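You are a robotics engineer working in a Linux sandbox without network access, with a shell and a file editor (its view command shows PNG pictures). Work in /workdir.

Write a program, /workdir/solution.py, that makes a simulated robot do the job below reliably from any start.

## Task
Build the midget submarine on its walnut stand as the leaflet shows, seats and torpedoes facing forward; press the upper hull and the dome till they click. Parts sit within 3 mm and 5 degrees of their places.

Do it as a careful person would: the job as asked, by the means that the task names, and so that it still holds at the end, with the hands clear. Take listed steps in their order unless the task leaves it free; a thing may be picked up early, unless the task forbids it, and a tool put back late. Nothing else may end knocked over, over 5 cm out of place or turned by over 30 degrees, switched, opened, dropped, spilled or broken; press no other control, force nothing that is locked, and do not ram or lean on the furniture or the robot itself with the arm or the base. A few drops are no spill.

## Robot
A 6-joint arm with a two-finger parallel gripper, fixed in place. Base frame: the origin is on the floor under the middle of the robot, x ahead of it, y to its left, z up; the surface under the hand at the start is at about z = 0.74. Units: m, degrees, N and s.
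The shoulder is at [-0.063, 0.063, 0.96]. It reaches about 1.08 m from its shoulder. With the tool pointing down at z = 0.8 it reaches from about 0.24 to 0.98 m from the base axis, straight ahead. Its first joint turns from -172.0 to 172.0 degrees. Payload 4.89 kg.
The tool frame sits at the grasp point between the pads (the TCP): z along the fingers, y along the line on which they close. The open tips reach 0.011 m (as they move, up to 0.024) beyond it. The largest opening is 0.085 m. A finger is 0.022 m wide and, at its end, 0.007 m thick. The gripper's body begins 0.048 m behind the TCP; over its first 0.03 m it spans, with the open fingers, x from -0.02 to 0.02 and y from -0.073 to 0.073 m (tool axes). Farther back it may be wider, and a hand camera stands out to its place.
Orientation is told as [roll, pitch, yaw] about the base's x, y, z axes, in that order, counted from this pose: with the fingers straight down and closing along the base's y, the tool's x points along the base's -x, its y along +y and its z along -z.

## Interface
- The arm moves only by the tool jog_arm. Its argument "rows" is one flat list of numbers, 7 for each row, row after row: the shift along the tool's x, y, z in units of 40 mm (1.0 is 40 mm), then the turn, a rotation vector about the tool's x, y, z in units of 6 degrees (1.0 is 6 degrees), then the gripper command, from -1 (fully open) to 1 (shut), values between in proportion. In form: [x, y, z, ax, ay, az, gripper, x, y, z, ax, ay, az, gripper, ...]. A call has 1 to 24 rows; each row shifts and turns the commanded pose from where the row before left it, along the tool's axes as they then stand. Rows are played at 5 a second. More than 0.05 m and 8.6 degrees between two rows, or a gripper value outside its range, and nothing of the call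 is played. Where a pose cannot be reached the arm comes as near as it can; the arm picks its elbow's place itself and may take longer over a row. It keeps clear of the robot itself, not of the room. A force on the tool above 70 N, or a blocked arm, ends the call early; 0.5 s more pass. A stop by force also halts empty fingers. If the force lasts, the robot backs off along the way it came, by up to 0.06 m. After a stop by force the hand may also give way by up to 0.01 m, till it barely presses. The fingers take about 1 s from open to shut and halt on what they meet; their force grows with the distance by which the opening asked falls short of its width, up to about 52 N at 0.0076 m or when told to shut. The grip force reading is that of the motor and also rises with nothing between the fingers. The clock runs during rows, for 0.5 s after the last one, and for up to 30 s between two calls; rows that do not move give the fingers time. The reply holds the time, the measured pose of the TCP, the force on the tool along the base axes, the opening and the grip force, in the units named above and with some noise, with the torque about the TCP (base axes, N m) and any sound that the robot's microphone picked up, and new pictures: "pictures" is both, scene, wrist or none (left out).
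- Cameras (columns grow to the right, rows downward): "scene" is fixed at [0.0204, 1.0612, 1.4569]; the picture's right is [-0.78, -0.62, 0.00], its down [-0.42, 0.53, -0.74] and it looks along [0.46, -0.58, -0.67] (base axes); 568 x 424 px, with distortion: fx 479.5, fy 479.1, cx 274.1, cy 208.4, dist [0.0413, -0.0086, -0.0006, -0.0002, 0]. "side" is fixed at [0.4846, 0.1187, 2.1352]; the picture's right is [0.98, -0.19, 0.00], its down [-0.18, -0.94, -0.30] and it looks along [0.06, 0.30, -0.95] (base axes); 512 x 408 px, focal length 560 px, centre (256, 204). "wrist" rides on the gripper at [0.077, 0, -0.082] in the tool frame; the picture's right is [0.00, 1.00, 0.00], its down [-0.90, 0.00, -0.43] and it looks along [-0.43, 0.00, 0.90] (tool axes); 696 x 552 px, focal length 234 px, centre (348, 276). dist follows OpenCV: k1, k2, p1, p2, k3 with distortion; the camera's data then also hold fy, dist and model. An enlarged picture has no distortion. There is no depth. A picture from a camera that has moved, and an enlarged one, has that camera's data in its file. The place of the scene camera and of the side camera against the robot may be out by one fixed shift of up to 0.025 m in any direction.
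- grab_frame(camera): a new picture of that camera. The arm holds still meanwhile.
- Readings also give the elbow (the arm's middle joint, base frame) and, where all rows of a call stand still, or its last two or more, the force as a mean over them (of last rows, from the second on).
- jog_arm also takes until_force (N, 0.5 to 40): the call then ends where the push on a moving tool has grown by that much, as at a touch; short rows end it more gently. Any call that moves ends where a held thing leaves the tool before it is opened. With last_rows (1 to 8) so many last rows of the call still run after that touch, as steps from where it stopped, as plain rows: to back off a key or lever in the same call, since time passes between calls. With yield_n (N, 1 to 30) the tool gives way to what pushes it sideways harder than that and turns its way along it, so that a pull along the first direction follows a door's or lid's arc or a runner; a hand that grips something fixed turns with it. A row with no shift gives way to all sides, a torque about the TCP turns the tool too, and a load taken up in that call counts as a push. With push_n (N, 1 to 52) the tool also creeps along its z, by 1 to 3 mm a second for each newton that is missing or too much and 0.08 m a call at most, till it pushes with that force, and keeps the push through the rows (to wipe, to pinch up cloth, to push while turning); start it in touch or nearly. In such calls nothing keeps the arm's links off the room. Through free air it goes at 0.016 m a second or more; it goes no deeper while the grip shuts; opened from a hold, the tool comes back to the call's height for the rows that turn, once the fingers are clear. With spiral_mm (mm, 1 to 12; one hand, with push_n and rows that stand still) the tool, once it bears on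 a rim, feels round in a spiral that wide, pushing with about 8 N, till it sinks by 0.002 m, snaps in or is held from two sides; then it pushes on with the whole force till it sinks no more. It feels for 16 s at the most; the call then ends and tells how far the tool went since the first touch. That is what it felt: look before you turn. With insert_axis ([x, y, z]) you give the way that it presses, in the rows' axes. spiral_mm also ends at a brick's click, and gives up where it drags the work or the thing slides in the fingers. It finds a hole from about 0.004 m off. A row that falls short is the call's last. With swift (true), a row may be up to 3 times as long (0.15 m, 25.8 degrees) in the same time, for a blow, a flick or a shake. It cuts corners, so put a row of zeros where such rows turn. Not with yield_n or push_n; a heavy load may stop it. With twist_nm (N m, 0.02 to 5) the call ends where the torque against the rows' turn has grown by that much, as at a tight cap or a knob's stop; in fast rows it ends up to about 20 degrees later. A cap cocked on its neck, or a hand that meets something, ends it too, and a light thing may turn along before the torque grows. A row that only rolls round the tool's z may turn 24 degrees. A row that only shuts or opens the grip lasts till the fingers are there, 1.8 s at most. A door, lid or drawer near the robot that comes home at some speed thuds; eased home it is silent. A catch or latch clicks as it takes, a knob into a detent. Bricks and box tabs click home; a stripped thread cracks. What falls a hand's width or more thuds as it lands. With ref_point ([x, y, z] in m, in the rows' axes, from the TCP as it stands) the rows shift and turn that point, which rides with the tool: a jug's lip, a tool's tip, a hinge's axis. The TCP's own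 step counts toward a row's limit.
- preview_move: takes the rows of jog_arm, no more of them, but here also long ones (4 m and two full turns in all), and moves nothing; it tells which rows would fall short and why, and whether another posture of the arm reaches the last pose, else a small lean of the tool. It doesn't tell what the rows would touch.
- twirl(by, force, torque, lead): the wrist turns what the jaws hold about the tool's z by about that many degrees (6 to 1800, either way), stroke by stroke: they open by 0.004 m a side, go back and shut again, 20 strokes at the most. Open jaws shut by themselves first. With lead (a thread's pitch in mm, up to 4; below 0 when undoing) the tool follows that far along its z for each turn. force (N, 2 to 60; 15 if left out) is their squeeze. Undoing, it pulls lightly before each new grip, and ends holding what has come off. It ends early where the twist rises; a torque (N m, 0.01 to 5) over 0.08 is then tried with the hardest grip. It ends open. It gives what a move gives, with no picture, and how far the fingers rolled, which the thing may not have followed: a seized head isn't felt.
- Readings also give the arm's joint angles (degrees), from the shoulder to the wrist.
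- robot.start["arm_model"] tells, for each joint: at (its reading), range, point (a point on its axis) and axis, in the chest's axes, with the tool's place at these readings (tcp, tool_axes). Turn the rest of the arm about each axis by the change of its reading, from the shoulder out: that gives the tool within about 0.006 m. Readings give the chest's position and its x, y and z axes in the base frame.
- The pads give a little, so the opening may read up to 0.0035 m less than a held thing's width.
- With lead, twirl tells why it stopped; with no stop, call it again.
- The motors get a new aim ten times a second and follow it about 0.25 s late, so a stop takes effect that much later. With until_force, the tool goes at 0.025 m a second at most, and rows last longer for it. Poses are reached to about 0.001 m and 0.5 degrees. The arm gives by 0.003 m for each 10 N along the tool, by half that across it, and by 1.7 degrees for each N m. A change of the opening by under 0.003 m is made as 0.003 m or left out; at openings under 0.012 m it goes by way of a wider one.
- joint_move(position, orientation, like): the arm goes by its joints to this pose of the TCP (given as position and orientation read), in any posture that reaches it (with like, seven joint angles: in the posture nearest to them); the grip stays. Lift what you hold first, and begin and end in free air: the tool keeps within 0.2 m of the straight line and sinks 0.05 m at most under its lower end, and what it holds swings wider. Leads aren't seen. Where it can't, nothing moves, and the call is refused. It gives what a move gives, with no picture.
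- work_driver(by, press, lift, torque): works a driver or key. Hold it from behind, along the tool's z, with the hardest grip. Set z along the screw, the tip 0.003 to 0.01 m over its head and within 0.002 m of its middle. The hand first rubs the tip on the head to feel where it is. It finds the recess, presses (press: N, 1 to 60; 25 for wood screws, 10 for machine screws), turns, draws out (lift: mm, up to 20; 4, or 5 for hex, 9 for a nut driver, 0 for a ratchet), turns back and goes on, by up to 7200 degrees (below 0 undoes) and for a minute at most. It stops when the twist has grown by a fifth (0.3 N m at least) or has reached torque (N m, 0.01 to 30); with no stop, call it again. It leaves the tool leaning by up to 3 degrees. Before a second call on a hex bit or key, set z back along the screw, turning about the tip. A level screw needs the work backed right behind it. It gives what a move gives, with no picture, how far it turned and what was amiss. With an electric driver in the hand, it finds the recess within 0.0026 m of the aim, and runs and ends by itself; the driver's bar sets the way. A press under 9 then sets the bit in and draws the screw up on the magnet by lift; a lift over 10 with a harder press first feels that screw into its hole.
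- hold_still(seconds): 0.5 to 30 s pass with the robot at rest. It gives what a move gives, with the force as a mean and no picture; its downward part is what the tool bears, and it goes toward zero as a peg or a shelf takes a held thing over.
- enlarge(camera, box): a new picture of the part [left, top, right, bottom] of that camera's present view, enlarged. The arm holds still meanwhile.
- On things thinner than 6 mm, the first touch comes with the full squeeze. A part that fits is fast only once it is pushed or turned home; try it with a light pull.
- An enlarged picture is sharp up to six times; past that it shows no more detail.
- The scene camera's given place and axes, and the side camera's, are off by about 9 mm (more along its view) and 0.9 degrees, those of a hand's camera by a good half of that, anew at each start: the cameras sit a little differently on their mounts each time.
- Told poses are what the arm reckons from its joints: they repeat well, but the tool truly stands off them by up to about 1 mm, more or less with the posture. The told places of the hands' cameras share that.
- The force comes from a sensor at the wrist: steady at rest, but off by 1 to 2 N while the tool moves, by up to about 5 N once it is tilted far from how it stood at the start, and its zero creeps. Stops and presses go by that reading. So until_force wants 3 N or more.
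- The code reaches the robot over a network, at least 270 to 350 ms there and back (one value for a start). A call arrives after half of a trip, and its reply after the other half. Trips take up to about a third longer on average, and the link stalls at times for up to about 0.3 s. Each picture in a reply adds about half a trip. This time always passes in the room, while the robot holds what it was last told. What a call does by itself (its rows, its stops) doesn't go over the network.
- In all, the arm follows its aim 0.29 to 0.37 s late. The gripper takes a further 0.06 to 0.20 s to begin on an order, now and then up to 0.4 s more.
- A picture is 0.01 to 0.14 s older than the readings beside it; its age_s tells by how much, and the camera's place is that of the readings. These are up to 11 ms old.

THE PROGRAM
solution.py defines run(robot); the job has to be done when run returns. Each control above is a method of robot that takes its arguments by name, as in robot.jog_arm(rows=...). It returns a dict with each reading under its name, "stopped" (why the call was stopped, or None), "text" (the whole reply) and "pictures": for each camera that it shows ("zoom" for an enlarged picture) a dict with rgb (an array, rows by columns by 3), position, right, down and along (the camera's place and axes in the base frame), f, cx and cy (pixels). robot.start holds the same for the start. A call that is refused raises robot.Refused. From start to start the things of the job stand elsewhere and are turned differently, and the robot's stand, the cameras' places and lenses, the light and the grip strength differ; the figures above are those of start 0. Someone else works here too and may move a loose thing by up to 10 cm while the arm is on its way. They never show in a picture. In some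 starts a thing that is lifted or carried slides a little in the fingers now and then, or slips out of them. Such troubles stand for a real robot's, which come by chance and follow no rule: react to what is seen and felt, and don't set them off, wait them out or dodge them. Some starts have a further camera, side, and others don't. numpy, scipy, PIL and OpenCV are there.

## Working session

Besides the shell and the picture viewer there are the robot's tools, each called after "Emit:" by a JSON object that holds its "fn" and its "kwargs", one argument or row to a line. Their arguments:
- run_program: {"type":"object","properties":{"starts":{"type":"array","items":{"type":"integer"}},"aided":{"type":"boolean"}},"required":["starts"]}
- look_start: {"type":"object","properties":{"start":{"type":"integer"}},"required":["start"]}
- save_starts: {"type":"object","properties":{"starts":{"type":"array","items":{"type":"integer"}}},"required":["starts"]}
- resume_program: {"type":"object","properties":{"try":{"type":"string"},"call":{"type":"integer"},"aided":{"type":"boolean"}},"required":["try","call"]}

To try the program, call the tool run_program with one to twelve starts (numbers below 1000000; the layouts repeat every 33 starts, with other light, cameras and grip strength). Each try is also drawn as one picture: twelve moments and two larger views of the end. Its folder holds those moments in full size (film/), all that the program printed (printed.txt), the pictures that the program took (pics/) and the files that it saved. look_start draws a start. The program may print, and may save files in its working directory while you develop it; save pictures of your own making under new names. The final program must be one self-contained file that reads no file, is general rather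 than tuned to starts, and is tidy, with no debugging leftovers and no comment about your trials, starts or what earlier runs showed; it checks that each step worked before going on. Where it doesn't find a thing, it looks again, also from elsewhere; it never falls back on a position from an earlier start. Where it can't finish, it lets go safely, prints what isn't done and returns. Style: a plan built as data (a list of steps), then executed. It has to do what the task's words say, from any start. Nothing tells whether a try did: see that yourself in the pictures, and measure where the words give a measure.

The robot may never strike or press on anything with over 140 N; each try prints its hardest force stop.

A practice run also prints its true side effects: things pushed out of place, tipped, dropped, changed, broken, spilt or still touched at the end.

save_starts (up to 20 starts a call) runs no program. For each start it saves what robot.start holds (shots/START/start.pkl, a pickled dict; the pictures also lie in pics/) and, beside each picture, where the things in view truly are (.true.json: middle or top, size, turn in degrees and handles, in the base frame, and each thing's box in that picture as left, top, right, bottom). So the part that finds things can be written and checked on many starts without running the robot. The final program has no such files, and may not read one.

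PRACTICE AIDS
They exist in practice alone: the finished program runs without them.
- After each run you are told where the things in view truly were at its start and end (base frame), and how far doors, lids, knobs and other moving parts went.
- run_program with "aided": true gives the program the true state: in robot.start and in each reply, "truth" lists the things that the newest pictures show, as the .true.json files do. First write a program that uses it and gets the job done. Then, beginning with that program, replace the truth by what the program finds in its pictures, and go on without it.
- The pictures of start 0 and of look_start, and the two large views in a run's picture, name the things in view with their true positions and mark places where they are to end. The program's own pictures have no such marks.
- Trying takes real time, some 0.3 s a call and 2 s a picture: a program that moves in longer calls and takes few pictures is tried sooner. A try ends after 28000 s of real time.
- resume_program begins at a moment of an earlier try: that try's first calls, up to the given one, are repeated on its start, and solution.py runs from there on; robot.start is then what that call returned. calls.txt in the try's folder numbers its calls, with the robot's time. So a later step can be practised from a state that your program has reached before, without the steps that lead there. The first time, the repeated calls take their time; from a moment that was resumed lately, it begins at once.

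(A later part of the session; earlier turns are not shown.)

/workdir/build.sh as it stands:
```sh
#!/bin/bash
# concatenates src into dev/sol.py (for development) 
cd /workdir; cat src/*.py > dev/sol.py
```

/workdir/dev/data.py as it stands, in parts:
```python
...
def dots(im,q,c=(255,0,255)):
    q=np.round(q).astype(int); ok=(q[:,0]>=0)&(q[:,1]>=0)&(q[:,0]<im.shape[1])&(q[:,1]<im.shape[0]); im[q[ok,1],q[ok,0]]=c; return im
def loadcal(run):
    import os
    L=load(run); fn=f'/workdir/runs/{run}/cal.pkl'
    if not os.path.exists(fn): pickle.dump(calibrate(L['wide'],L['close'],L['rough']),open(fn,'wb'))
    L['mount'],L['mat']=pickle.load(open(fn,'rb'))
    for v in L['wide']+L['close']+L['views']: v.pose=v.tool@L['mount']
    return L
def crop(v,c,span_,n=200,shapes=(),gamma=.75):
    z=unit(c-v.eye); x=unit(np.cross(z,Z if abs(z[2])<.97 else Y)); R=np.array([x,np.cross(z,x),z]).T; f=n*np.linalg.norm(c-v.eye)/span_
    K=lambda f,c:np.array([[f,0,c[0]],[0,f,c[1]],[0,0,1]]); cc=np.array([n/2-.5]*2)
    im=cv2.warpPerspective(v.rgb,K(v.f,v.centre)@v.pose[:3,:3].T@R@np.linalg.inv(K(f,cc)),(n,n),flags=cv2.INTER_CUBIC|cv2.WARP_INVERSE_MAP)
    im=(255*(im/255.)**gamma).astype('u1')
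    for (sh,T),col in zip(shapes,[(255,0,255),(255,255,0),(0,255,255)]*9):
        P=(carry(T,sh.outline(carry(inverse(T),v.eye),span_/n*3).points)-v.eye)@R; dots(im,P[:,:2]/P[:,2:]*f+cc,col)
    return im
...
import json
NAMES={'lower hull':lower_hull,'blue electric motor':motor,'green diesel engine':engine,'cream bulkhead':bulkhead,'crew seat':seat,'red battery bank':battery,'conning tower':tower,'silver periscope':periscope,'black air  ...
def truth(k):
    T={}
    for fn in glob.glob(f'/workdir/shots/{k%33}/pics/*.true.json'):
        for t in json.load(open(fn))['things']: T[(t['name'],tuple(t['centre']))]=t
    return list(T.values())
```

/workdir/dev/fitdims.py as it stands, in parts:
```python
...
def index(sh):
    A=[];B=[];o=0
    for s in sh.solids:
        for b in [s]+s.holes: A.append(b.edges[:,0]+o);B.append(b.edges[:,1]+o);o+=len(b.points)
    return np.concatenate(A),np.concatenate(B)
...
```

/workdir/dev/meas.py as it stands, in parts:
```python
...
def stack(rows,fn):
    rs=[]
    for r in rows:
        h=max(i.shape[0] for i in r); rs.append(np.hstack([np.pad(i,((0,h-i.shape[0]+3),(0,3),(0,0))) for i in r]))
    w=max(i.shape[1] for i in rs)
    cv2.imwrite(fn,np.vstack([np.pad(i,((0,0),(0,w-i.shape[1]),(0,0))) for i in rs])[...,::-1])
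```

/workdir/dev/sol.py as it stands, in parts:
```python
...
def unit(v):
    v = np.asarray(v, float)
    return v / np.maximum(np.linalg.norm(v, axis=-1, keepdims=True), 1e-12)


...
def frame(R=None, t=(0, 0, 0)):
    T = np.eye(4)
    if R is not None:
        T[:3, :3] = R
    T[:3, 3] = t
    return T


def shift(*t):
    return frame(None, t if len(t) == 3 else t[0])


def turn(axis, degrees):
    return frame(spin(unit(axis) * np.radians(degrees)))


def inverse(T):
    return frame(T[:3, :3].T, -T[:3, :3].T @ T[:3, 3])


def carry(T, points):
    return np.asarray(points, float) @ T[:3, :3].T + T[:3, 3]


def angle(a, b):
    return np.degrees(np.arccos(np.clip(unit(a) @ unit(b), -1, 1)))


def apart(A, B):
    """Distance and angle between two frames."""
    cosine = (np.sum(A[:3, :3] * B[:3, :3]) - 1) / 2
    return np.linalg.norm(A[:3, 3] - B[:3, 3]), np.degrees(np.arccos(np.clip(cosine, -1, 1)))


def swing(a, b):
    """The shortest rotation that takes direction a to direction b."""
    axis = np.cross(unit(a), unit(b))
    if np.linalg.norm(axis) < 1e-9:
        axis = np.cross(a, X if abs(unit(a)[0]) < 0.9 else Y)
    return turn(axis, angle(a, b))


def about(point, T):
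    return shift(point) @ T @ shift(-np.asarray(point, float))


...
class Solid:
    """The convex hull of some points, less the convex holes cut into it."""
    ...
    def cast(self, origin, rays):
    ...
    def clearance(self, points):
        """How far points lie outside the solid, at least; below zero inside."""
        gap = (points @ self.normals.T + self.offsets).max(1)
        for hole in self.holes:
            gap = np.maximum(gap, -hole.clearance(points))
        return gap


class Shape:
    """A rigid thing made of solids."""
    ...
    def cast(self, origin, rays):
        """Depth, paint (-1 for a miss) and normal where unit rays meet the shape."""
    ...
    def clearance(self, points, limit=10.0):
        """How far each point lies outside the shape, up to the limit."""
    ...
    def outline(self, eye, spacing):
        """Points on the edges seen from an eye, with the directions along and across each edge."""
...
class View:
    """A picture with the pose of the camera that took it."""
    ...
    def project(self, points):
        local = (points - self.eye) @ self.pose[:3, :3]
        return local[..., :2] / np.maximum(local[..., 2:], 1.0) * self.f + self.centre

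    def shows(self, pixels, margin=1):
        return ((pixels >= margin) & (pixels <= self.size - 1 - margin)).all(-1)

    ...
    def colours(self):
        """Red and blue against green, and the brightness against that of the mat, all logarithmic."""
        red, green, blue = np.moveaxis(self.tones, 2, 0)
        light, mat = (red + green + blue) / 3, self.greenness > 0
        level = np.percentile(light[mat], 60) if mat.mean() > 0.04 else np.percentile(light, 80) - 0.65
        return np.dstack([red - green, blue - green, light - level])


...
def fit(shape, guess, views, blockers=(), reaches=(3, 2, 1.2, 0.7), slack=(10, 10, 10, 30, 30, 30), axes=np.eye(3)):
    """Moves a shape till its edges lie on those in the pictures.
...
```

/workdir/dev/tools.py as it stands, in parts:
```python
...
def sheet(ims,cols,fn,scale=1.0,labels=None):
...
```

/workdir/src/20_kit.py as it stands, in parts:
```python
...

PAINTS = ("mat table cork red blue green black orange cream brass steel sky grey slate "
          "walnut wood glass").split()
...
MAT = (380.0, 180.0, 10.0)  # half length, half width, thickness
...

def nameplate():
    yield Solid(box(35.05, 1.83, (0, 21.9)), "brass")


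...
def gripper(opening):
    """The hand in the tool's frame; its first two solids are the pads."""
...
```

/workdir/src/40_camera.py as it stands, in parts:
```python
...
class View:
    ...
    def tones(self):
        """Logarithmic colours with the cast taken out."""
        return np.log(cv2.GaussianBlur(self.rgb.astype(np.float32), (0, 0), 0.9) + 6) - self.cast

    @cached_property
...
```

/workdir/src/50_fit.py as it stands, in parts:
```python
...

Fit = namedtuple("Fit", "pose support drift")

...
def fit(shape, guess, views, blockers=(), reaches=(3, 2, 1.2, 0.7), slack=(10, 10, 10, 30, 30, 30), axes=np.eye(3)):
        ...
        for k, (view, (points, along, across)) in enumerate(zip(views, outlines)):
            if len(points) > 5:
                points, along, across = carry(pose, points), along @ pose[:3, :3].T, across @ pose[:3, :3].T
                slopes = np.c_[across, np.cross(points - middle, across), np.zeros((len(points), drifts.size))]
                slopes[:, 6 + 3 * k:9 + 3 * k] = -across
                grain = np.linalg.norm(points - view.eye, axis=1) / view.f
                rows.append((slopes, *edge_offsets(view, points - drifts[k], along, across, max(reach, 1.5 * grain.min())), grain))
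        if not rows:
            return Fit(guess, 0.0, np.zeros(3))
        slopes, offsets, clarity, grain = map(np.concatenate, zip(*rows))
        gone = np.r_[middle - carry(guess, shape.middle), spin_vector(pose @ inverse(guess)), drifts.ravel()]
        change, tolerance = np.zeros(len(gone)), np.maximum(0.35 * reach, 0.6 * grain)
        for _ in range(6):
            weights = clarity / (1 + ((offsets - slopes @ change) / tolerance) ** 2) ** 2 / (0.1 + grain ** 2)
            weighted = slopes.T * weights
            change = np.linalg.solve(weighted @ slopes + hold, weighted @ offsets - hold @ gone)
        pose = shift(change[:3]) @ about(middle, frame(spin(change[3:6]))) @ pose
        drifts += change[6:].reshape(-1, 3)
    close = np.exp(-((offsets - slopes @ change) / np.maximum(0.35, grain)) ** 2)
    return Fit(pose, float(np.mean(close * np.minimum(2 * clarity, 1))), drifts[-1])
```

```bash
cd /workdir; python - <<'E'
p='/workdir/src/20_kit.py'; s=open(p).read()
a=s.index('PAINTS = ('); b=s.index('SIDES = ')
s=s[:a]+'''# Each paint in shade and in full light: brightness, red, blue and the spreads of red and blue,
# on the scales of View.colours.
PAINTS = {
    "mat": ((-0.70, -0.28, -0.11, 0.04, 0.035), (0.25, -0.28, -0.10, 0.035, 0.02)),
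    "table": ((0.00, 0.00, -0.02, 0.025, 0.025), (0.90, 0.00, 0.00, 0.015, 0.015)),
    "red": ((-1.07, 0.72, -0.21, 0.10, 0.04), (0.17, 0.73, -0.01, 0.18, 0.04)),
    "blue": ((-1.07, -0.56, 0.30, 0.10, 0.07), (0.21, -0.34, 0.36, 0.09, 0.05)),
    "green": ((-1.13, -0.42, -0.39, 0.06, 0.04), (0.06, -0.23, -0.26, 0.06, 0.05)),
    "black": ((-1.50, -0.16, -0.04, 0.10, 0.06), (-0.45, -0.02, 0.03, 0.06, 0.04)),
    "orange": ((-0.73, 0.46, -0.60, 0.07, 0.09), (0.35, 0.38, -0.44, 0.03, 0.06)),
    "cream": ((-0.60, 0.03, -0.13, 0.03, 0.04), (0.76, 0.02, -0.08, 0.02, 0.02)),
    "brass": ((-1.20, 0.30, -0.95, 0.20, 0.25), (0.80, 0.10, -0.48, 0.10, 0.16)),
    "steel": ((-0.39, -0.11, -0.08, 0.09, 0.06), (0.77, -0.01, 0.05, 0.06, 0.04)),
    "sky": ((-0.03, -0.19, 0.05, 0.02, 0.02), (0.74, -0.15, 0.08, 0.02, 0.02)),
    "grey": ((-0.30, -0.10, 0.03, 0.03, 0.03), (0.67, -0.05, 0.08, 0.02, 0.02)),
    "slate": ((-0.80, -0.10, 0.06, 0.04, 0.03), (0.12, -0.06, 0.09, 0.02, 0.02)),
    "glass": ((-0.39, -0.21, -0.02, 0.08, 0.05), (0.13, -0.09, 0.04, 0.05, 0.03)),
    "walnut": ((-1.10, 0.28, -0.26, 0.12, 0.07), (0.22, 0.23, -0.08, 0.09, 0.06)),
    "wood": ((-0.50, 0.11, -0.31, 0.04, 0.04), (0.55, 0.14, -0.23, 0.03, 0.03)),
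}
PAINT_INDEX = {name: k for k, name in enumerate(PAINTS)}
'''+s[b:]
open(p,'w').write(s)
E
cat > src/55_search.py <<'E'


# ---------------------------------------------------------------- searching for things

RANDOM = np.random.default_rng(0)
COLOUR_STEPS = (np.sinh(np.linspace(-2.4, 2.4, 57)) / 5, np.sinh(np.linspace(-2.7, 2.1, 57)) / 5,
                np.linspace(-1.6, 1.1, 22))
SIGHTS = unit([(np.sqrt(1 - z * z) * np.cos(2.4 * k), np.sqrt(1 - z * z) * np.sin(2.4 * k), z)
               for k, z in enumerate(np.linspace(-0.99, 0.99, 90))])
QUARTER_TURNS = Rotation.create_group("O").as_matrix()


@lru_cache(maxsize=None)
def evidence_table():
    """For each paint and colour code, from -1 to 1, how much the colour speaks for the paint."""
    red, blue, light = (v.ravel() for v in np.meshgrid(*COLOUR_STEPS, indexing="ij"))
    likely = []
    for shade, lit in np.array(list(PAINTS.values())):
        level, *hue, red_spread, blue_spread = (np.interp(light, (shade[0], lit[0]), ends) for ends in zip(shade, lit))
        off = ((light - level) / 0.12) ** 2 + ((red - hue[0]) / red_spread) ** 2 + ((blue - hue[1]) / blue_spread) ** 2
        likely.append((1 + off / 6) ** -4.5 / (red_spread * blue_spread * (lit[0] - shade[0] + 0.3)))
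    likely = np.array(likely)
    usual = 0.5 * likely[0] + 0.2 * likely[1] + 0.3 * likely.mean(0) + 0.05
    return np.pad(np.tanh(0.5 * np.log(likely / usual)), ((0, 0), (0, 2))).astype(np.float32)


EXPLAINED, UNSEEN = np.prod([len(steps) for steps in COLOUR_STEPS]) + np.arange(2)


def silhouette(view, shape, pose):
    mask = np.zeros(view.rgb.shape[:2], np.uint8)
    for solid in shape.solids:
        points = carry(pose, solid.points)
        points = points[(points - view.eye) @ view.pose[:3, 2] > 12]
        if len(points):
            cv2.fillConvexPoly(mask, cv2.convexHull(np.round(view.project(points)).astype(np.int32)), 1)
    return mask


class Evidence:
    """The colour codes of a view, less those that the hand and known things account for."""

    def __init__(self, view, known=()):
        self.view = view
        codes = np.ravel_multi_index([np.searchsorted((steps[1:] + steps[:-1]) / 2, view.colours[..., k])
                                      for k, steps in enumerate(COLOUR_STEPS)], [len(s) for s in COLOUR_STEPS])
        codes[cv2.dilate(silhouette(view, gripper(round(view.opening)), view.tool), np.ones((5, 5))) > 0] = UNSEEN
        self.codes = np.pad(codes.astype(np.int32), 1, constant_values=UNSEEN)
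        for thing in known:
            self.explain(thing)

    def explain(self, thing):
        if self.view.shows(self.view.project(carry(thing.pose, thing.kind.outermost)), -100).any():
            codes = self.codes[1:-1, 1:-1]
            where = np.nonzero(cv2.dilate(silhouette(self.view, thing.kind.shape, thing.pose), np.ones((3, 3))))
            likely = thing.kind.likeness[codes[where]] > -0.9
            codes[where] = np.where(likely & (codes[where] != UNSEEN), EXPLAINED, codes[where])

    def at(self, pixels):
        pixels = np.clip(pixels + 1.5, 0, self.view.size + 1).astype(int)
        return self.codes[pixels[..., 1], pixels[..., 0]]


def ground_level(mat, points):
    """The height of the mat or of the table under each point."""
    on_mat = (np.abs(carry(inverse(mat), points)[..., :2]) < MAT[:2]).all(-1)
    return mat[2, 3] - MAT[2] * ~on_mat


class Kind:
    """A sort of thing: its shape, how it looks and rests, and the turns that leave it the same."""

    def __init__(self, name, solids, twins=(), axle=None, grips=()):
        self.name, self.solids, self.axle, self.grips = name, solids, axle, grips
        self.twins = [np.eye(4), *twins]

    @cached_property
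    def shape(self):
        return Shape(self.solids())

    @cached_property
    def outermost(self):
        return self.shape.corners[np.unique((SIGHTS @ self.shape.corners.T).argmax(1))]

    @cached_property
    def likeness(self):
        return evidence_table()[[solid.paint for solid in self.shape.solids]].max(0)

    @cached_property
    def balance(self):
        """The centre of the shape's volume."""
        points = np.stack(np.meshgrid(*np.linspace(self.shape.low, self.shape.high, 22)[1:-1].T), -1).reshape(-1, 3)
        return points[self.shape.clearance(points, 1.0) < 0].mean(0)

    @cached_property
    def footings(self):
        """The directions in which it can rest on a plane, and by how many degrees it may tilt on each."""
        hull = Solid(self.shape.corners, "mat")
        found = []
        for k, normal in enumerate(hull.normals):
            ends = hull.points[hull.edges[(hull.edges[:, 2:] == k).any(1), :2]] - self.balance
            height = ends[0, 0] @ normal
            outward = unit(np.cross(ends[:, 1] - ends[:, 0], normal))
            outward *= np.sign(np.sum(outward * (ends[:, 0] - ends.mean((0, 1))), 1))[:, None]
            found.append((normal, np.degrees(np.arctan2(np.sum(outward * ends[:, 0], 1).min(), height))))
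        return [(normal, margin) for normal, margin in found if margin > 0]

    @cached_property
    def looks(self):
        """From each sight: points on the visible surface about the middle, their paints, and the area."""
        shape, found = self.shape, []
        for sight in SIGHTS:
            axes = swing(Z, sight)[:3, :3]
            eye = shape.middle + sight * (200 + 2 * shape.radius)
            flat = (shape.corners - shape.middle) @ axes[:, :2]
            hull = cv2.convexHull(flat.astype(np.float32))
            pitch = np.sqrt(cv2.contourArea(hull) / 400)
            grid = np.meshgrid(*[np.arange(low - pitch / 2, high + pitch, pitch) for low, high in zip(flat.min(0), flat.max(0))])
            grid = np.stack(grid, -1).reshape(-1, 2) @ axes[:, :2].T
            rays = unit(shape.middle + grid + RANDOM.uniform(-0.3, 0.3, grid.shape) * pitch - eye)
            depth, paint, _ = shape.cast(eye, rays)
            hits = np.flatnonzero(paint >= 0)
            chosen = np.resize(RANDOM.permutation(hits), 300)
            found.append((eye + rays[chosen] * depth[chosen, None] - shape.middle, paint[chosen], len(hits) * pitch ** 2))
        return [np.array(column) for column in zip(*found)]

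    def nearest_twin(self, pose, like):
        """The pose that looks the same as this one and is turned the least from another."""
        poses = [pose @ twin for twin in self.twins]
        if self.axle is not None:
            for k, twin in enumerate(poses):
                R = twin[:3, :3].T @ like[:3, :3]
                sine = self.axle @ (R - R.T)[(2, 0, 1), (1, 2, 0)]
                poses[k] = twin @ turn(self.axle, np.degrees(np.arctan2(sine, np.trace(R) - self.axle @ R @ self.axle)))
        return min(poses, key=lambda twin: apart(twin, like)[1])

    def same(self, A, B, distance, degrees):
        A, middle = self.nearest_twin(A, B), shift(self.shape.middle)
        return bool(np.all(np.less(apart(A @ middle, B @ middle), (distance, degrees))))


def colour_scores(kind, turns, middles, evidence, count):
    """For many poses: the area whose colours speak for the kind, and the whole area seen."""
    points, paints, areas = kind.looks
    table, totals = evidence_table(), np.zeros((3, len(turns)))
    for item in evidence:
        view = item.view
        reach = kind.shape.radius * view.f / np.linalg.norm(middles - view.eye, axis=1)
        rows = np.flatnonzero(view.shows(view.project(middles), -reach[:, None] / 2))
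        if len(rows):
            sight = (((view.eye - middles[rows])[:, None] @ turns[rows])[:, 0] @ SIGHTS.T).argmax(1)
            codes = item.at(view.project(points[sight, :count] @ turns[rows].transpose(0, 2, 1) + middles[rows, None]))
            seen = (codes != UNSEEN).mean(1)
            totals[:, rows] += table[paints[sight, :count], codes].mean(1) * areas[sight], seen * areas[sight], seen
    return totals[:2] / np.maximum(totals[2], min(len(evidence), 2.5))


def climb(kind, turns, middles, evidence, mat, schedule):
    """Improves poses by trial: the schedule gives the size of the steps and how many poses go on."""
    def rate(turns, middles, count):
        corners = (kind.outermost - kind.shape.middle) @ turns.transpose(0, 2, 1) + middles[:, None]
        gaps = (corners[..., 2] - ground_level(mat, corners)).min(1)
        middles[:, 2] -= np.minimum(gaps, 0)
        area, whole = colour_scores(kind, turns, middles, evidence, count)
        return area - whole * 0.02 * np.clip(gaps, 0, 6)

    scores = rate(turns, middles, 50)
    for step, keep in schedule:
        order = np.argsort(-scores)[:20 * keep]
        rivals = np.linalg.norm(middles[order, None] - middles[order], axis=2) < 0.8 * kind.shape.radius
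        order = order[np.tril(rivals, -1).sum(1) < 0.6 * keep][:keep]
        tries = 1 + 900 // keep
        size = RANDOM.normal(size=(len(order), tries, 6)) * RANDOM.uniform(0.2, 1, (len(order), tries, 1)) * step
        size[:, 0] = 0
        size[:, ::2, (2, 3, 4)] = 0
        size[..., 2] *= 0.6
        twists = Rotation.from_rotvec(size[..., 3:].reshape(-1, 3) * 1.5 / kind.shape.radius).as_matrix()
        turns = twists @ np.repeat(turns[order], tries, 0)
        middles = (middles[order, None] + size[..., :3]).reshape(-1, 3)
        scores = rate(turns, middles, int(np.clip(200 / step, 50, 300)))
        best = np.arange(len(order)) * tries + scores.reshape(-1, tries).argmax(1)
        turns, middles, scores = turns[best], middles[best], scores[best]
    poses = []
    for k in np.argsort(-scores):
        pose = frame(turns[k], middles[k]) @ shift(-kind.shape.middle)
        if not any(kind.same(pose, other, 0.3 * kind.shape.radius, 25) for other in poses):
            poses.append(pose)
    return poses


def scatter(kind, evidence, mat, centre, extent, count):
    """Random resting poses where the kind's colours show, within the extent about a centre on the mat."""
    cells = np.stack(np.meshgrid(*[np.arange(c - e, c + e, 4.0) for c, e in zip(centre, extent)], [0]), -1)
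    cells = carry(mat, cells.reshape(-1, 3))
    cells[:, 2] = ground_level(mat, cells) + min(12, np.ptp(kind.outermost[:, 2]) * 0.7)
    paints, shares = np.unique(kind.looks[1], return_counts=True)
    likeness = np.maximum(evidence_table()[paints[shares > 0.12 * shares.sum()]].max(0), 0)
    codes = np.array([item.at(item.view.project(cells)) for item in evidence])
    chance = (likeness[codes].sum(0) / np.maximum((codes != UNSEEN).sum(0), 2)) ** 3 + 1e-9
    spots = cells[RANDOM.choice(len(cells), count, p=chance / chance.sum())]
    downs, margins = map(np.array, zip(*kind.footings))
    rests = np.array([swing(down, -Z)[:3, :3] for down in (*downs, -Z)])
    weights = np.r_[margins / margins.sum(), 0.6]
    yaws = Rotation.from_rotvec(np.outer(RANDOM.uniform(0, 2 * np.pi, count), Z)).as_matrix()
    turns = yaws @ rests[RANDOM.choice(len(rests), count, p=weights / weights.sum())]
    turns[:count // 6] = Rotation.random(count // 6, RANDOM).as_matrix()
    inside = kind.looks[0].reshape(-1, 3)
    middles = spots - 0.8 * (turns @ inside[RANDOM.integers(len(inside), size=count), :, None])[..., 0]
    corners = (kind.outermost - kind.shape.middle) @ turns.transpose(0, 2, 1) + middles[:, None]
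    middles[:, 2] -= (corners[..., 2] - ground_level(mat, corners)).min(1)
    return turns, middles


Find = namedtuple("Find", "pose worth support match")


def best_views(kind, pose, evidence, count):
    """The evidence that shows the most of a thing."""
    def gain(item):
        seen = item.at(item.view.project(carry(pose, kind.outermost))) != UNSEEN
        return seen.mean() ** 2 * item.view.f / np.linalg.norm(carry(pose, kind.shape.middle) - item.view.eye)

    return sorted((item for item in evidence if gain(item) > 0), key=gain, reverse=True)[:count]


def judge(kind, guess, evidence, blockers, reaches=(3, 2, 1.2, 0.7)):
    """Fits a guess to the edges and rates it by edges and colours."""
    evidence = best_views(kind, guess, evidence, 6 if kind.shape.radius > 60 else 4)
    if len(evidence) < 2:
        return Find(guess, -1.0, 0.0, -1.0)
    pose, support, _ = fit(kind.shape, guess, [item.view for item in evidence], blockers, reaches)
    area, whole = colour_scores(kind, pose[None, :3, :3], carry(pose, [kind.shape.middle]), evidence, 300)[:, 0]
    match = area / max(whole, 1.0)
    return Find(pose, support + 0.6 * match, support, match)


def search(kind, evidence, mat, blockers, centre=(0, 20), extent=(520, 280)):
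    """The best pose for a thing of this kind in a region of the mat's plane."""
    scale = np.clip(kind.shape.radius / 20, 1, 3)
    schedule = [(6 * scale, 120), (4 * scale, 80), (3 * scale, 60), (2 * scale, 40), (2, 30), (1.5, 24), (1, 20)]
    guesses = climb(kind, *scatter(kind, evidence, mat, centre, extent, 4000), evidence, mat, schedule)
    best = max((judge(kind, guess, evidence, blockers) for guess in guesses[:6]), key=lambda find: find.worth)
    return disambiguate(kind, best, evidence, mat, blockers)


def disambiguate(kind, best, evidence, mat, blockers):
    """Tries the other ways round in which a thing would fill about the same room."""
    size, middle = kind.shape.high - kind.shape.low, kind.shape.middle
    poses = []
    for R in QUARTER_TURNS:
        pose = best.pose @ about(middle, frame(R))
        if np.abs(np.log(np.abs(R) @ size / size)).max() < 0.4 and not any(kind.same(pose, p, 99, 10) for p in poses):
            poses.append(pose)
    evidence = best_views(kind, best.pose, evidence, 6)
    scale = np.clip(kind.shape.radius / 40, 1, 3)
    turns, middles = np.array([p[:3, :3] for p in poses]), np.array([carry(p, middle) for p in poses])
    guesses = climb(kind, turns, middles, evidence, mat, [(step * scale, 30) for step in (3, 2, 1.5, 1, 0.7)])
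    return max([best] + [judge(kind, guess, evidence, blockers) for guess in guesses[:5]], key=lambda find: find.worth)


def half_turn(axis, through=(0, 0, 0)):
    return about(through, turn(axis, 180))


STAND = Kind("stand", stand)
NAMEPLATE = Kind("nameplate", nameplate, [half_turn(axis, (0, 0, 10.95)) for axis in (X, Y, Z)])
LOWER_HULL = Kind("lower hull", lower_hull)
UPPER_HULL = Kind("upper hull", upper_hull)
MOTOR = Kind("motor", motor, [half_turn(Z)])
ENGINE = Kind("engine", engine, [half_turn(Z)])
BATTERY = Kind("battery", battery, [half_turn(Z)])
SEAT = Kind("seat", seat)
BULKHEAD = Kind("bulkhead", bulkhead, [half_turn(Z)])
FIN = Kind("tail fin", fin)
CASING = Kind("bow casing", casing)
TOWER = Kind("conning tower", tower)
MAST = Kind("air mast", mast, axle=Z)
PERISCOPE = Kind("periscope", periscope, axle=Z)
DOME = Kind("dome", dome, axle=Z)
PROPELLER = Kind("propeller", propeller, [half_turn(Z)], axle=X)
TORPEDO = Kind("torpedo", torpedo, axle=X)
INVENTORY = (STAND, LOWER_HULL, UPPER_HULL, TORPEDO, TORPEDO, TOWER, BATTERY, BATTERY, MOTOR, ENGINE, SEAT, SEAT,
             NAMEPLATE, PROPELLER, BULKHEAD, BULKHEAD, CASING, FIN, DOME, MAST, PERISCOPE)
E
./build.sh; cat > dev/t_search.py <<'E'
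import sys; sys.path.insert(0,'/workdir/dev')
from data import *
Thing=namedtuple('Thing','kind pose')
TN={f:n for n,f in NAMES.items()}
def run(name,verbose=True):
    L=loadcal(name); mat=L['mat']; k=int(name.split('start')[1]); TR=truth(k); t0=time.time()
    ev=[Evidence(v) for v in L['views']+L['close']]; things=[]; ims=[]; labs=[]
    for kind in INVENTORY:
        t=time.time(); f=search(kind,ev,mat,[(x.kind.shape,x.pose) for x in things]); th=Thing(kind,f.pose); c=carry(f.pose,kind.shape.middle)
        tilt=angle(f.pose[:3,2],Z); yaw=np.degrees(np.arctan2(f.pose[1,0],f.pose[0,0]))
        tr=[x for x in TR if x['name']==TN.get(kind.solids)]; s=''
        if tr:
            x=min(tr,key=lambda x:np.linalg.norm(np.array(x['centre'])*1000-c)); s='err %.1f true tilt %d yaw %d'%(np.linalg.norm(np.array(x['centre'])*1000-c),x['tilt'],x['yaw'])
        if verbose: print('%-14s sup %.2f match %.2f tilt %3d yaw %4d  %s  %.1fs'%(kind.name,f.support,f.match,tilt,yaw,s,time.time()-t))
        vs=best_views(kind,f.pose,ev,2)
        ims+=[crop(v.view,c,kind.shape.radius*2.4,140,[(kind.shape,f.pose)]) for v in vs[:1]]; labs+=[kind.name[:9]]*len(vs[:1])
        things.append(th)
        for e in ev: e.explain(th)
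    print(name,time.time()-t0)
    return ims,labs,things
if __name__=='__main__':
    I=[];Lb=[]
    for n in sys.argv[1:]:
        a,b,_=run(n); I+=a+[a[0]*0]*(22-len(a));Lb+=b+['']*(22-len(a))
    sheet(I,11,'/tmp/a.png',labels=Lb)
E
OMP_NUM_THREADS=1 python dev/t_search.py 008_start27 008_start10
```

```text
stand          sup 0.58 match 0.86 tilt   0 yaw  -45    1.9s
lower hull     sup 0.70 match 0.83 tilt   0 yaw  -45  err 2.6 true tilt 0 yaw -45  2.0s
upper hull     sup 0.76 match 0.76 tilt   0 yaw  119    1.9s
torpedo        sup 0.76 match 0.82 tilt 109 yaw  -45  err 224.8 true tilt 0 yaw -45  1.4s
torpedo        sup 0.77 match 0.84 tilt   3 yaw  -45  err 0.9 true tilt 0 yaw -45  1.0s
conning tower  sup 0.71 match 0.77 tilt  89 yaw   48  err 1.8 true tilt 90 yaw 49  1.2s
battery        sup 0.68 match 0.78 tilt 179 yaw   46  err 1.1 true tilt 0 yaw -134  1.5s
battery        sup 0.61 match 0.77 tilt 178 yaw  124  err 1.4 true tilt 0 yaw -56  1.4s
motor          sup 0.68 match 0.78 tilt   2 yaw  -45  err 1.7 true tilt 0 yaw 135  1.0s
engine         sup 0.66 match 0.77 tilt   0 yaw  123  err 2.1 true tilt 0 yaw -57  1.2s
seat           sup 0.64 match 0.64 tilt   0 yaw -132  err 1.6 true tilt 0 yaw -133  1.3s
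seat           sup 0.62 match 0.69 tilt   1 yaw  -90  err 1.6 true tilt 0 yaw -91  1.2s
nameplate      sup 0.75 match 0.88 tilt   0 yaw  135    0.7s
propeller      sup 0.67 match 0.84 tilt  37 yaw -113  err 1.7 true tilt 0 yaw 67  0.6s
bulkhead       sup 0.75 match 0.75 tilt   0 yaw  -45  err 2.1 true tilt 0 yaw -45  1.0s
bulkhead       sup 0.68 match 0.75 tilt   0 yaw  134  err 2.0 true tilt 0 yaw -45  0.8s
bow casing     sup 0.75 match 0.63 tilt   1 yaw  -29  err 1.4 true tilt 0 yaw -29  1.0s
tail fin       sup 0.74 match 0.82 tilt   0 yaw   81  err 2.9 true tilt 0 yaw 82  1.0s
dome           sup 0.90 match 0.86 tilt   1 yaw   82    1.2s
air mast       sup 0.61 match 0.71 tilt   1 yaw  154  err 1.8 true tilt 0 yaw -18  0.7s
periscope      sup 0.43 match 0.45 tilt  84 yaw -151  err 299.8 true tilt 0 yaw -45  0.9s
008_start27 26.485841512680054
stand          sup 0.60 match 0.85 tilt   0 yaw  -44    1.8s
lower hull     sup 0.71 match 0.77 tilt   0 yaw  -44  err 1.3 true tilt 0 yaw -45  1.9s
upper hull     sup 0.72 match 0.78 tilt   0 yaw  145    1.5s
torpedo        sup 0.75 match 0.82 tilt 112 yaw  -45  err 223.8 true tilt 0 yaw -45  1.0s
torpedo        sup 0.79 match 0.85 tilt   6 yaw  -45  err 0.6 true tilt 0 yaw -45  1.4s
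conning tower  sup 0.82 match 0.83 tilt   0 yaw   44  err 0.5 true tilt 0 yaw 45  1.2s
battery        sup 0.68 match 0.77 tilt 179 yaw  147  err 0.7 true tilt 0 yaw 148  1.6s
battery        sup 0.77 match 0.71 tilt   0 yaw  139  err 2.3 true tilt 0 yaw -40  1.3s
motor          sup 0.69 match 0.79 tilt   2 yaw  -11  err 1.4 true tilt 0 yaw -11  1.4s
engine         sup 0.69 match 0.67 tilt   0 yaw  136  err 1.5 true tilt 0 yaw -43  1.3s
seat           sup 0.67 match 0.65 tilt   0 yaw -159  err 1.0 true tilt 0 yaw -160  1.5s
seat           sup 0.68 match 0.63 tilt   0 yaw    9  err 0.5 true tilt 0 yaw 9  1.2s
nameplate      sup 0.76 match 0.85 tilt   0 yaw  135    1.1s
propeller      sup 0.68 match 0.87 tilt 113 yaw  132  err 0.5 true tilt 0 yaw -47  0.9s
bulkhead       sup 0.72 match 0.71 tilt   0 yaw  -44  err 0.7 true tilt 0 yaw -45  0.9s
bulkhead       sup 0.78 match 0.72 tilt   0 yaw  -44  err 0.5 true tilt 0 yaw -45  1.1s
bow casing     sup 0.79 match 0.54 tilt   0 yaw   29  err 0.5 true tilt 0 yaw 29  1.2s
tail fin       sup 0.77 match 0.80 tilt   0 yaw -126  err 0.7 true tilt 0 yaw -126  1.2s
dome           sup 0.72 match 0.66 tilt 130 yaw   78    0.9s
air mast       sup 0.74 match 0.66 tilt   0 yaw -115  err 0.8 true tilt 0 yaw 159  0.8s
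periscope      sup 0.06 match 0.78 tilt  73 yaw  139  err 839.1 true tilt 0 yaw -45  0.8s
008_start10 27.30592703819275
```

View /tmp/a.png

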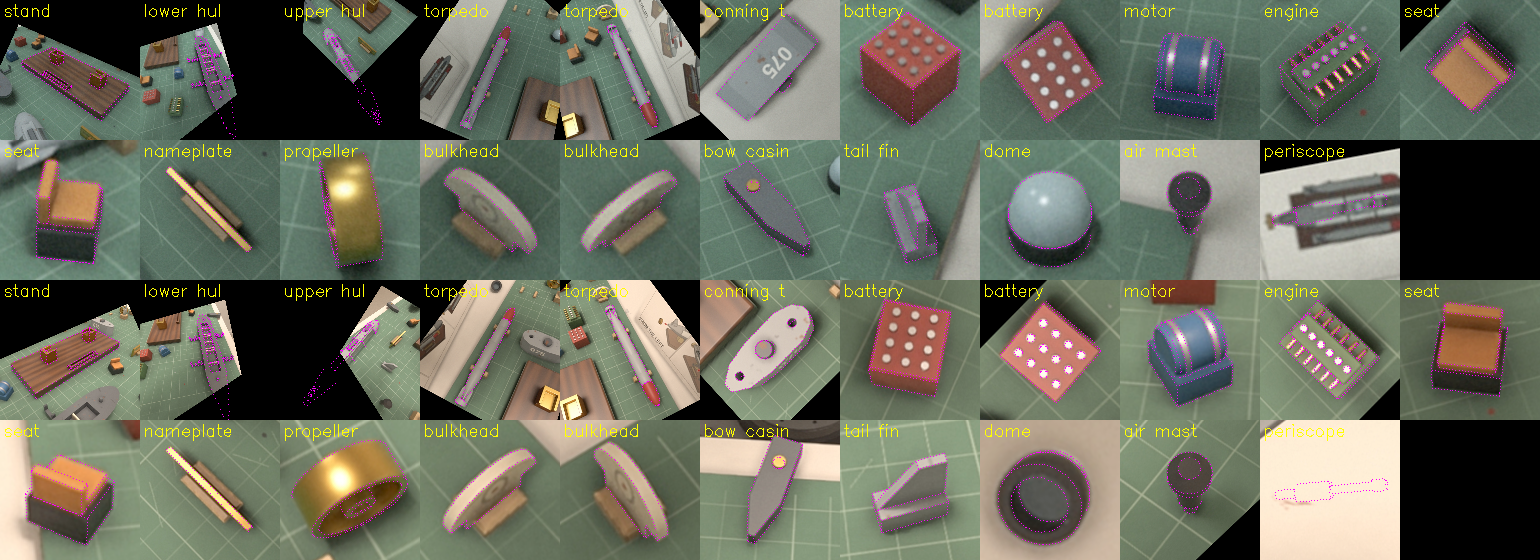

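```bash
cd /workdir; python - <<'E'
p='/workdir/src/50_fit.py'; s=open(p).read()
s=s.replace('"pose support drift"','"pose support length drift"').replace("return Fit(guess, 0.0, np.zeros(3))","return Fit(guess, 0.0, 0.0, np.zeros(3))")
s=s.replace("return Fit(pose, float(np.mean(close * np.minimum(2 * clarity, 1))), drifts[-1])","return Fit(pose, np.mean(close * np.minimum(2 * clarity, 1)), len(close) * spacing / len(views), drifts[-1])")
open(p,'w').write(s)
p='/workdir/src/40_camera.py'; s=open(p).read()
s=s.replace('''        return np.log(cv2.GaussianBlur(self.rgb.astype(np.float32), (0, 0), 0.9) + 6) - self.cast
''','''        rgb = cv2.GaussianBlur(self.rgb.astype(np.float32), (0, 0), 0.9)
        tones = np.log(rgb + 6) - self.cast
        glare = (rgb.max(2) > 251) & (rgb.min(2) > 170)
        tones[glare] = tones[glare].max(1, keepdims=True)
        return tones
''')
open(p,'w').write(s)
p='/workdir/src/55_search.py'; s=open(p).read()
s=s.replace("pose, support, _ = fit(","pose, support, length, _ = fit(").replace("return Find(pose, support + 0.6 * match, support, match)","return Find(pose, (support - 0.35) * np.sqrt(length / (8 * kind.shape.radius)) + 0.5 * match, support, match)")
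s=s.replace('''    def at(self''','''    def cover(self, shape, pose):
        self.codes[1:-1, 1:-1][silhouette(self.view, shape, pose) > 0] = UNSEEN

    def at(self''').replace('''        codes[cv2.dilate(silhouette(view, gripper(round(view.opening)), view.tool), np.ones((5, 5))) > 0] = UNSEEN
        self.codes = np.pad(codes.astype(np.int32), 1, constant_values=UNSEEN)
''','''        self.codes = np.pad(codes.astype(np.int32), 1, constant_values=UNSEEN)
        self.cover(gripper(round(view.opening)), view.tool)
''')
open(p,'w').write(s)
E
cat > src/58_ground.py <<'E'


# ---------------------------------------------------------------- what else is on the table

WOOD_HEIGHT = 14.0


def raised_points(views, mat):
    """Features that two views agree on and that stand above the table, off the mat."""
    sift, matcher, features = cv2.SIFT_create(500), cv2.BFMatcher(), []
    for view in views:
        keys, marks = sift.detectAndCompute(view.rgb, 1 - silhouette(view, gripper(round(view.opening)), view.tool))
        if len(keys) > 10:
            features.append((view.eye, view.rays(np.array([key.pt for key in keys])), marks))
    found = [np.zeros((0, 3))]
    for (a, rays_a, marks_a), (b, rays_b, marks_b) in itertools.combinations(features, 2):
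        if 100 < np.linalg.norm(a - b) < 320:
            pairs = [(m.queryIdx, m.trainIdx) for m, rival in matcher.knnMatch(marks_a, marks_b, 2)
                     if m.distance < 0.8 * rival.distance]
            i, j = np.array(pairs, int).reshape(-1, 2).T
            normal = np.cross(rays_a[i], rays_b[j])
            depth = np.sum(np.cross(b - a, rays_b[j]) * normal, 1) / (np.sum(normal ** 2, 1) + 1e-9)
            found.append((a + rays_a[i] * depth[:, None])[(np.abs(unit(normal) @ (b - a)) < 2) & (depth > 50)])
    points = carry(inverse(mat), np.concatenate(found))
    beyond = (np.abs(points[:, :2]) - MAT[:2]).max(1)
    return points[(beyond > 0) & (beyond < 300) & (points[:, 2] > 0) & (points[:, 2] < 250)]


def find_leaflet(views, mat):
    """The wedge under the leaning leaflet, in the mat's frame; None if there is no such card."""
    points, best = raised_points(views, mat), []
    for _ in range(300 if len(points) > 30 else 0):
        a, b, c = points[RANDOM.choice(len(points), 3, replace=False)]
        normal = unit(np.cross(b - a, c - a))
        if 0.2 < abs(normal[2]) < 0.95:
            best = max(best, points[np.abs((points - a) @ normal) < 2.5], key=len)
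    if len(best) < 30:
        return None
    normal = np.linalg.svd(best - best.mean(0), full_matrices=False)[2][2]
    normal *= np.sign(normal[2])
    side = unit(np.cross(Z, normal))
    slope = np.cross(normal, side)
    foot = best.mean(0) - slope * (best[:, 2].mean() + MAT[2]) / slope[2]
    ends = np.percentile((best - foot) @ side, (0.5, 99.5)) + (-35, 35)
    card = np.array([foot + side * end + slope * rise for end in ends for rise in (0, 340)])
    return Shape([Solid(np.r_[card, card * (1, 1, 0) - Z * (MAT[2] + 1)], "table")])


def ground_cells(evidence, mat):
    """Points of the mat that are seen to be bare, and points on which a wooden rest stands."""
    cells = np.stack(np.meshgrid(*[np.arange(1 - half, half, 2.0) for half in MAT[:2]], [0]), -1)[:, :, 0]
    cells = carry(mat, cells)
    codes = np.array([item.at(item.view.project(cells + Z)) for item in evidence])
    bare, wood = ((evidence_table()[PAINT_INDEX[paint]][codes] > 0).sum(0) for paint in ("mat", "wood"))
    rests = cv2.morphologyEx(((wood >= 2) & (wood > 3 * bare)).astype(np.uint8), cv2.MORPH_OPEN, np.ones((2, 2)))
    count, labels = cv2.connectedComponents(cv2.dilate(rests, np.ones((3, 3))))
    return cells[bare >= 2], [cells[(labels == k) & (rests > 0)] for k in range(1, count)]
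E
./build.sh; cat > /tmp/g.py <<'E'
import sys; sys.path.insert(0,'/workdir/dev')
from data import *
ims=[]
for k in (9,2,10,27):
    L=loadcal(f'008_start{k}'); mat=L['mat']; V=L['views']+L['close']; t=time.time()
    P=raised_points(V,mat); lf=find_leaflet(V,mat); print(len(P),time.time()-t,lf and lf.solids[0].points[:4].tolist())
    v=L['wide'][0]; im=v.rgb.copy()
    if lf: dots(im,v.project(carry(mat,lf.outline(carry(inverse(mat),v.eye),1).points)))
    ims.append(dots(im,v.project(carry(mat,P)),(255,0,0)))
    ev=[Evidence(v) for v in V]; bare,rests=ground_cells(ev,mat); im=np.zeros((190,400,3),'u1')
    f=lambda P:carry(inverse(mat),P)[:,:2]/2*(1,-1)+(200.1,95.1)
    dots(im,f(bare),(0,100,0))
    for r in rests: dots(im,f(r),(255,200,0))
    ims.append(cv2.resize(im,None,fx=1.7,fy=1.7,interpolation=0))
sheet(ims,4,'/tmp/a.png',.6)
E
python /tmp/g.py | sed -E 's/([0-9]\.[0-9])[0-9]+/\1/g'
```

```text
301 3.0 [[-247.5, 198.3, -10.0], [-264.1, 363.9, 286.4], [197.7, 242.8, -10.0], [181.1, 408.5, 286.4]]
368 3.2 [[-197.0, 221.9, -9.9], [-197.2, 393.1, 283.7], [249.7, 222.4, -9.9], [249.5, 393.6, 283.7]]
254 2.7 [[-202.7, 185.6, -10.0], [-224.1, 354.6, 284.2], [229.5, 240.2, -10.0], [208.1, 409.2, 284.2]]
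406 2.5 [[-318.9, 232.5, -9.9], [-302.3, 403.1, 283.6], [135.2, 188.4, -9.9], [151.8, 359.0, 283.6]]
```

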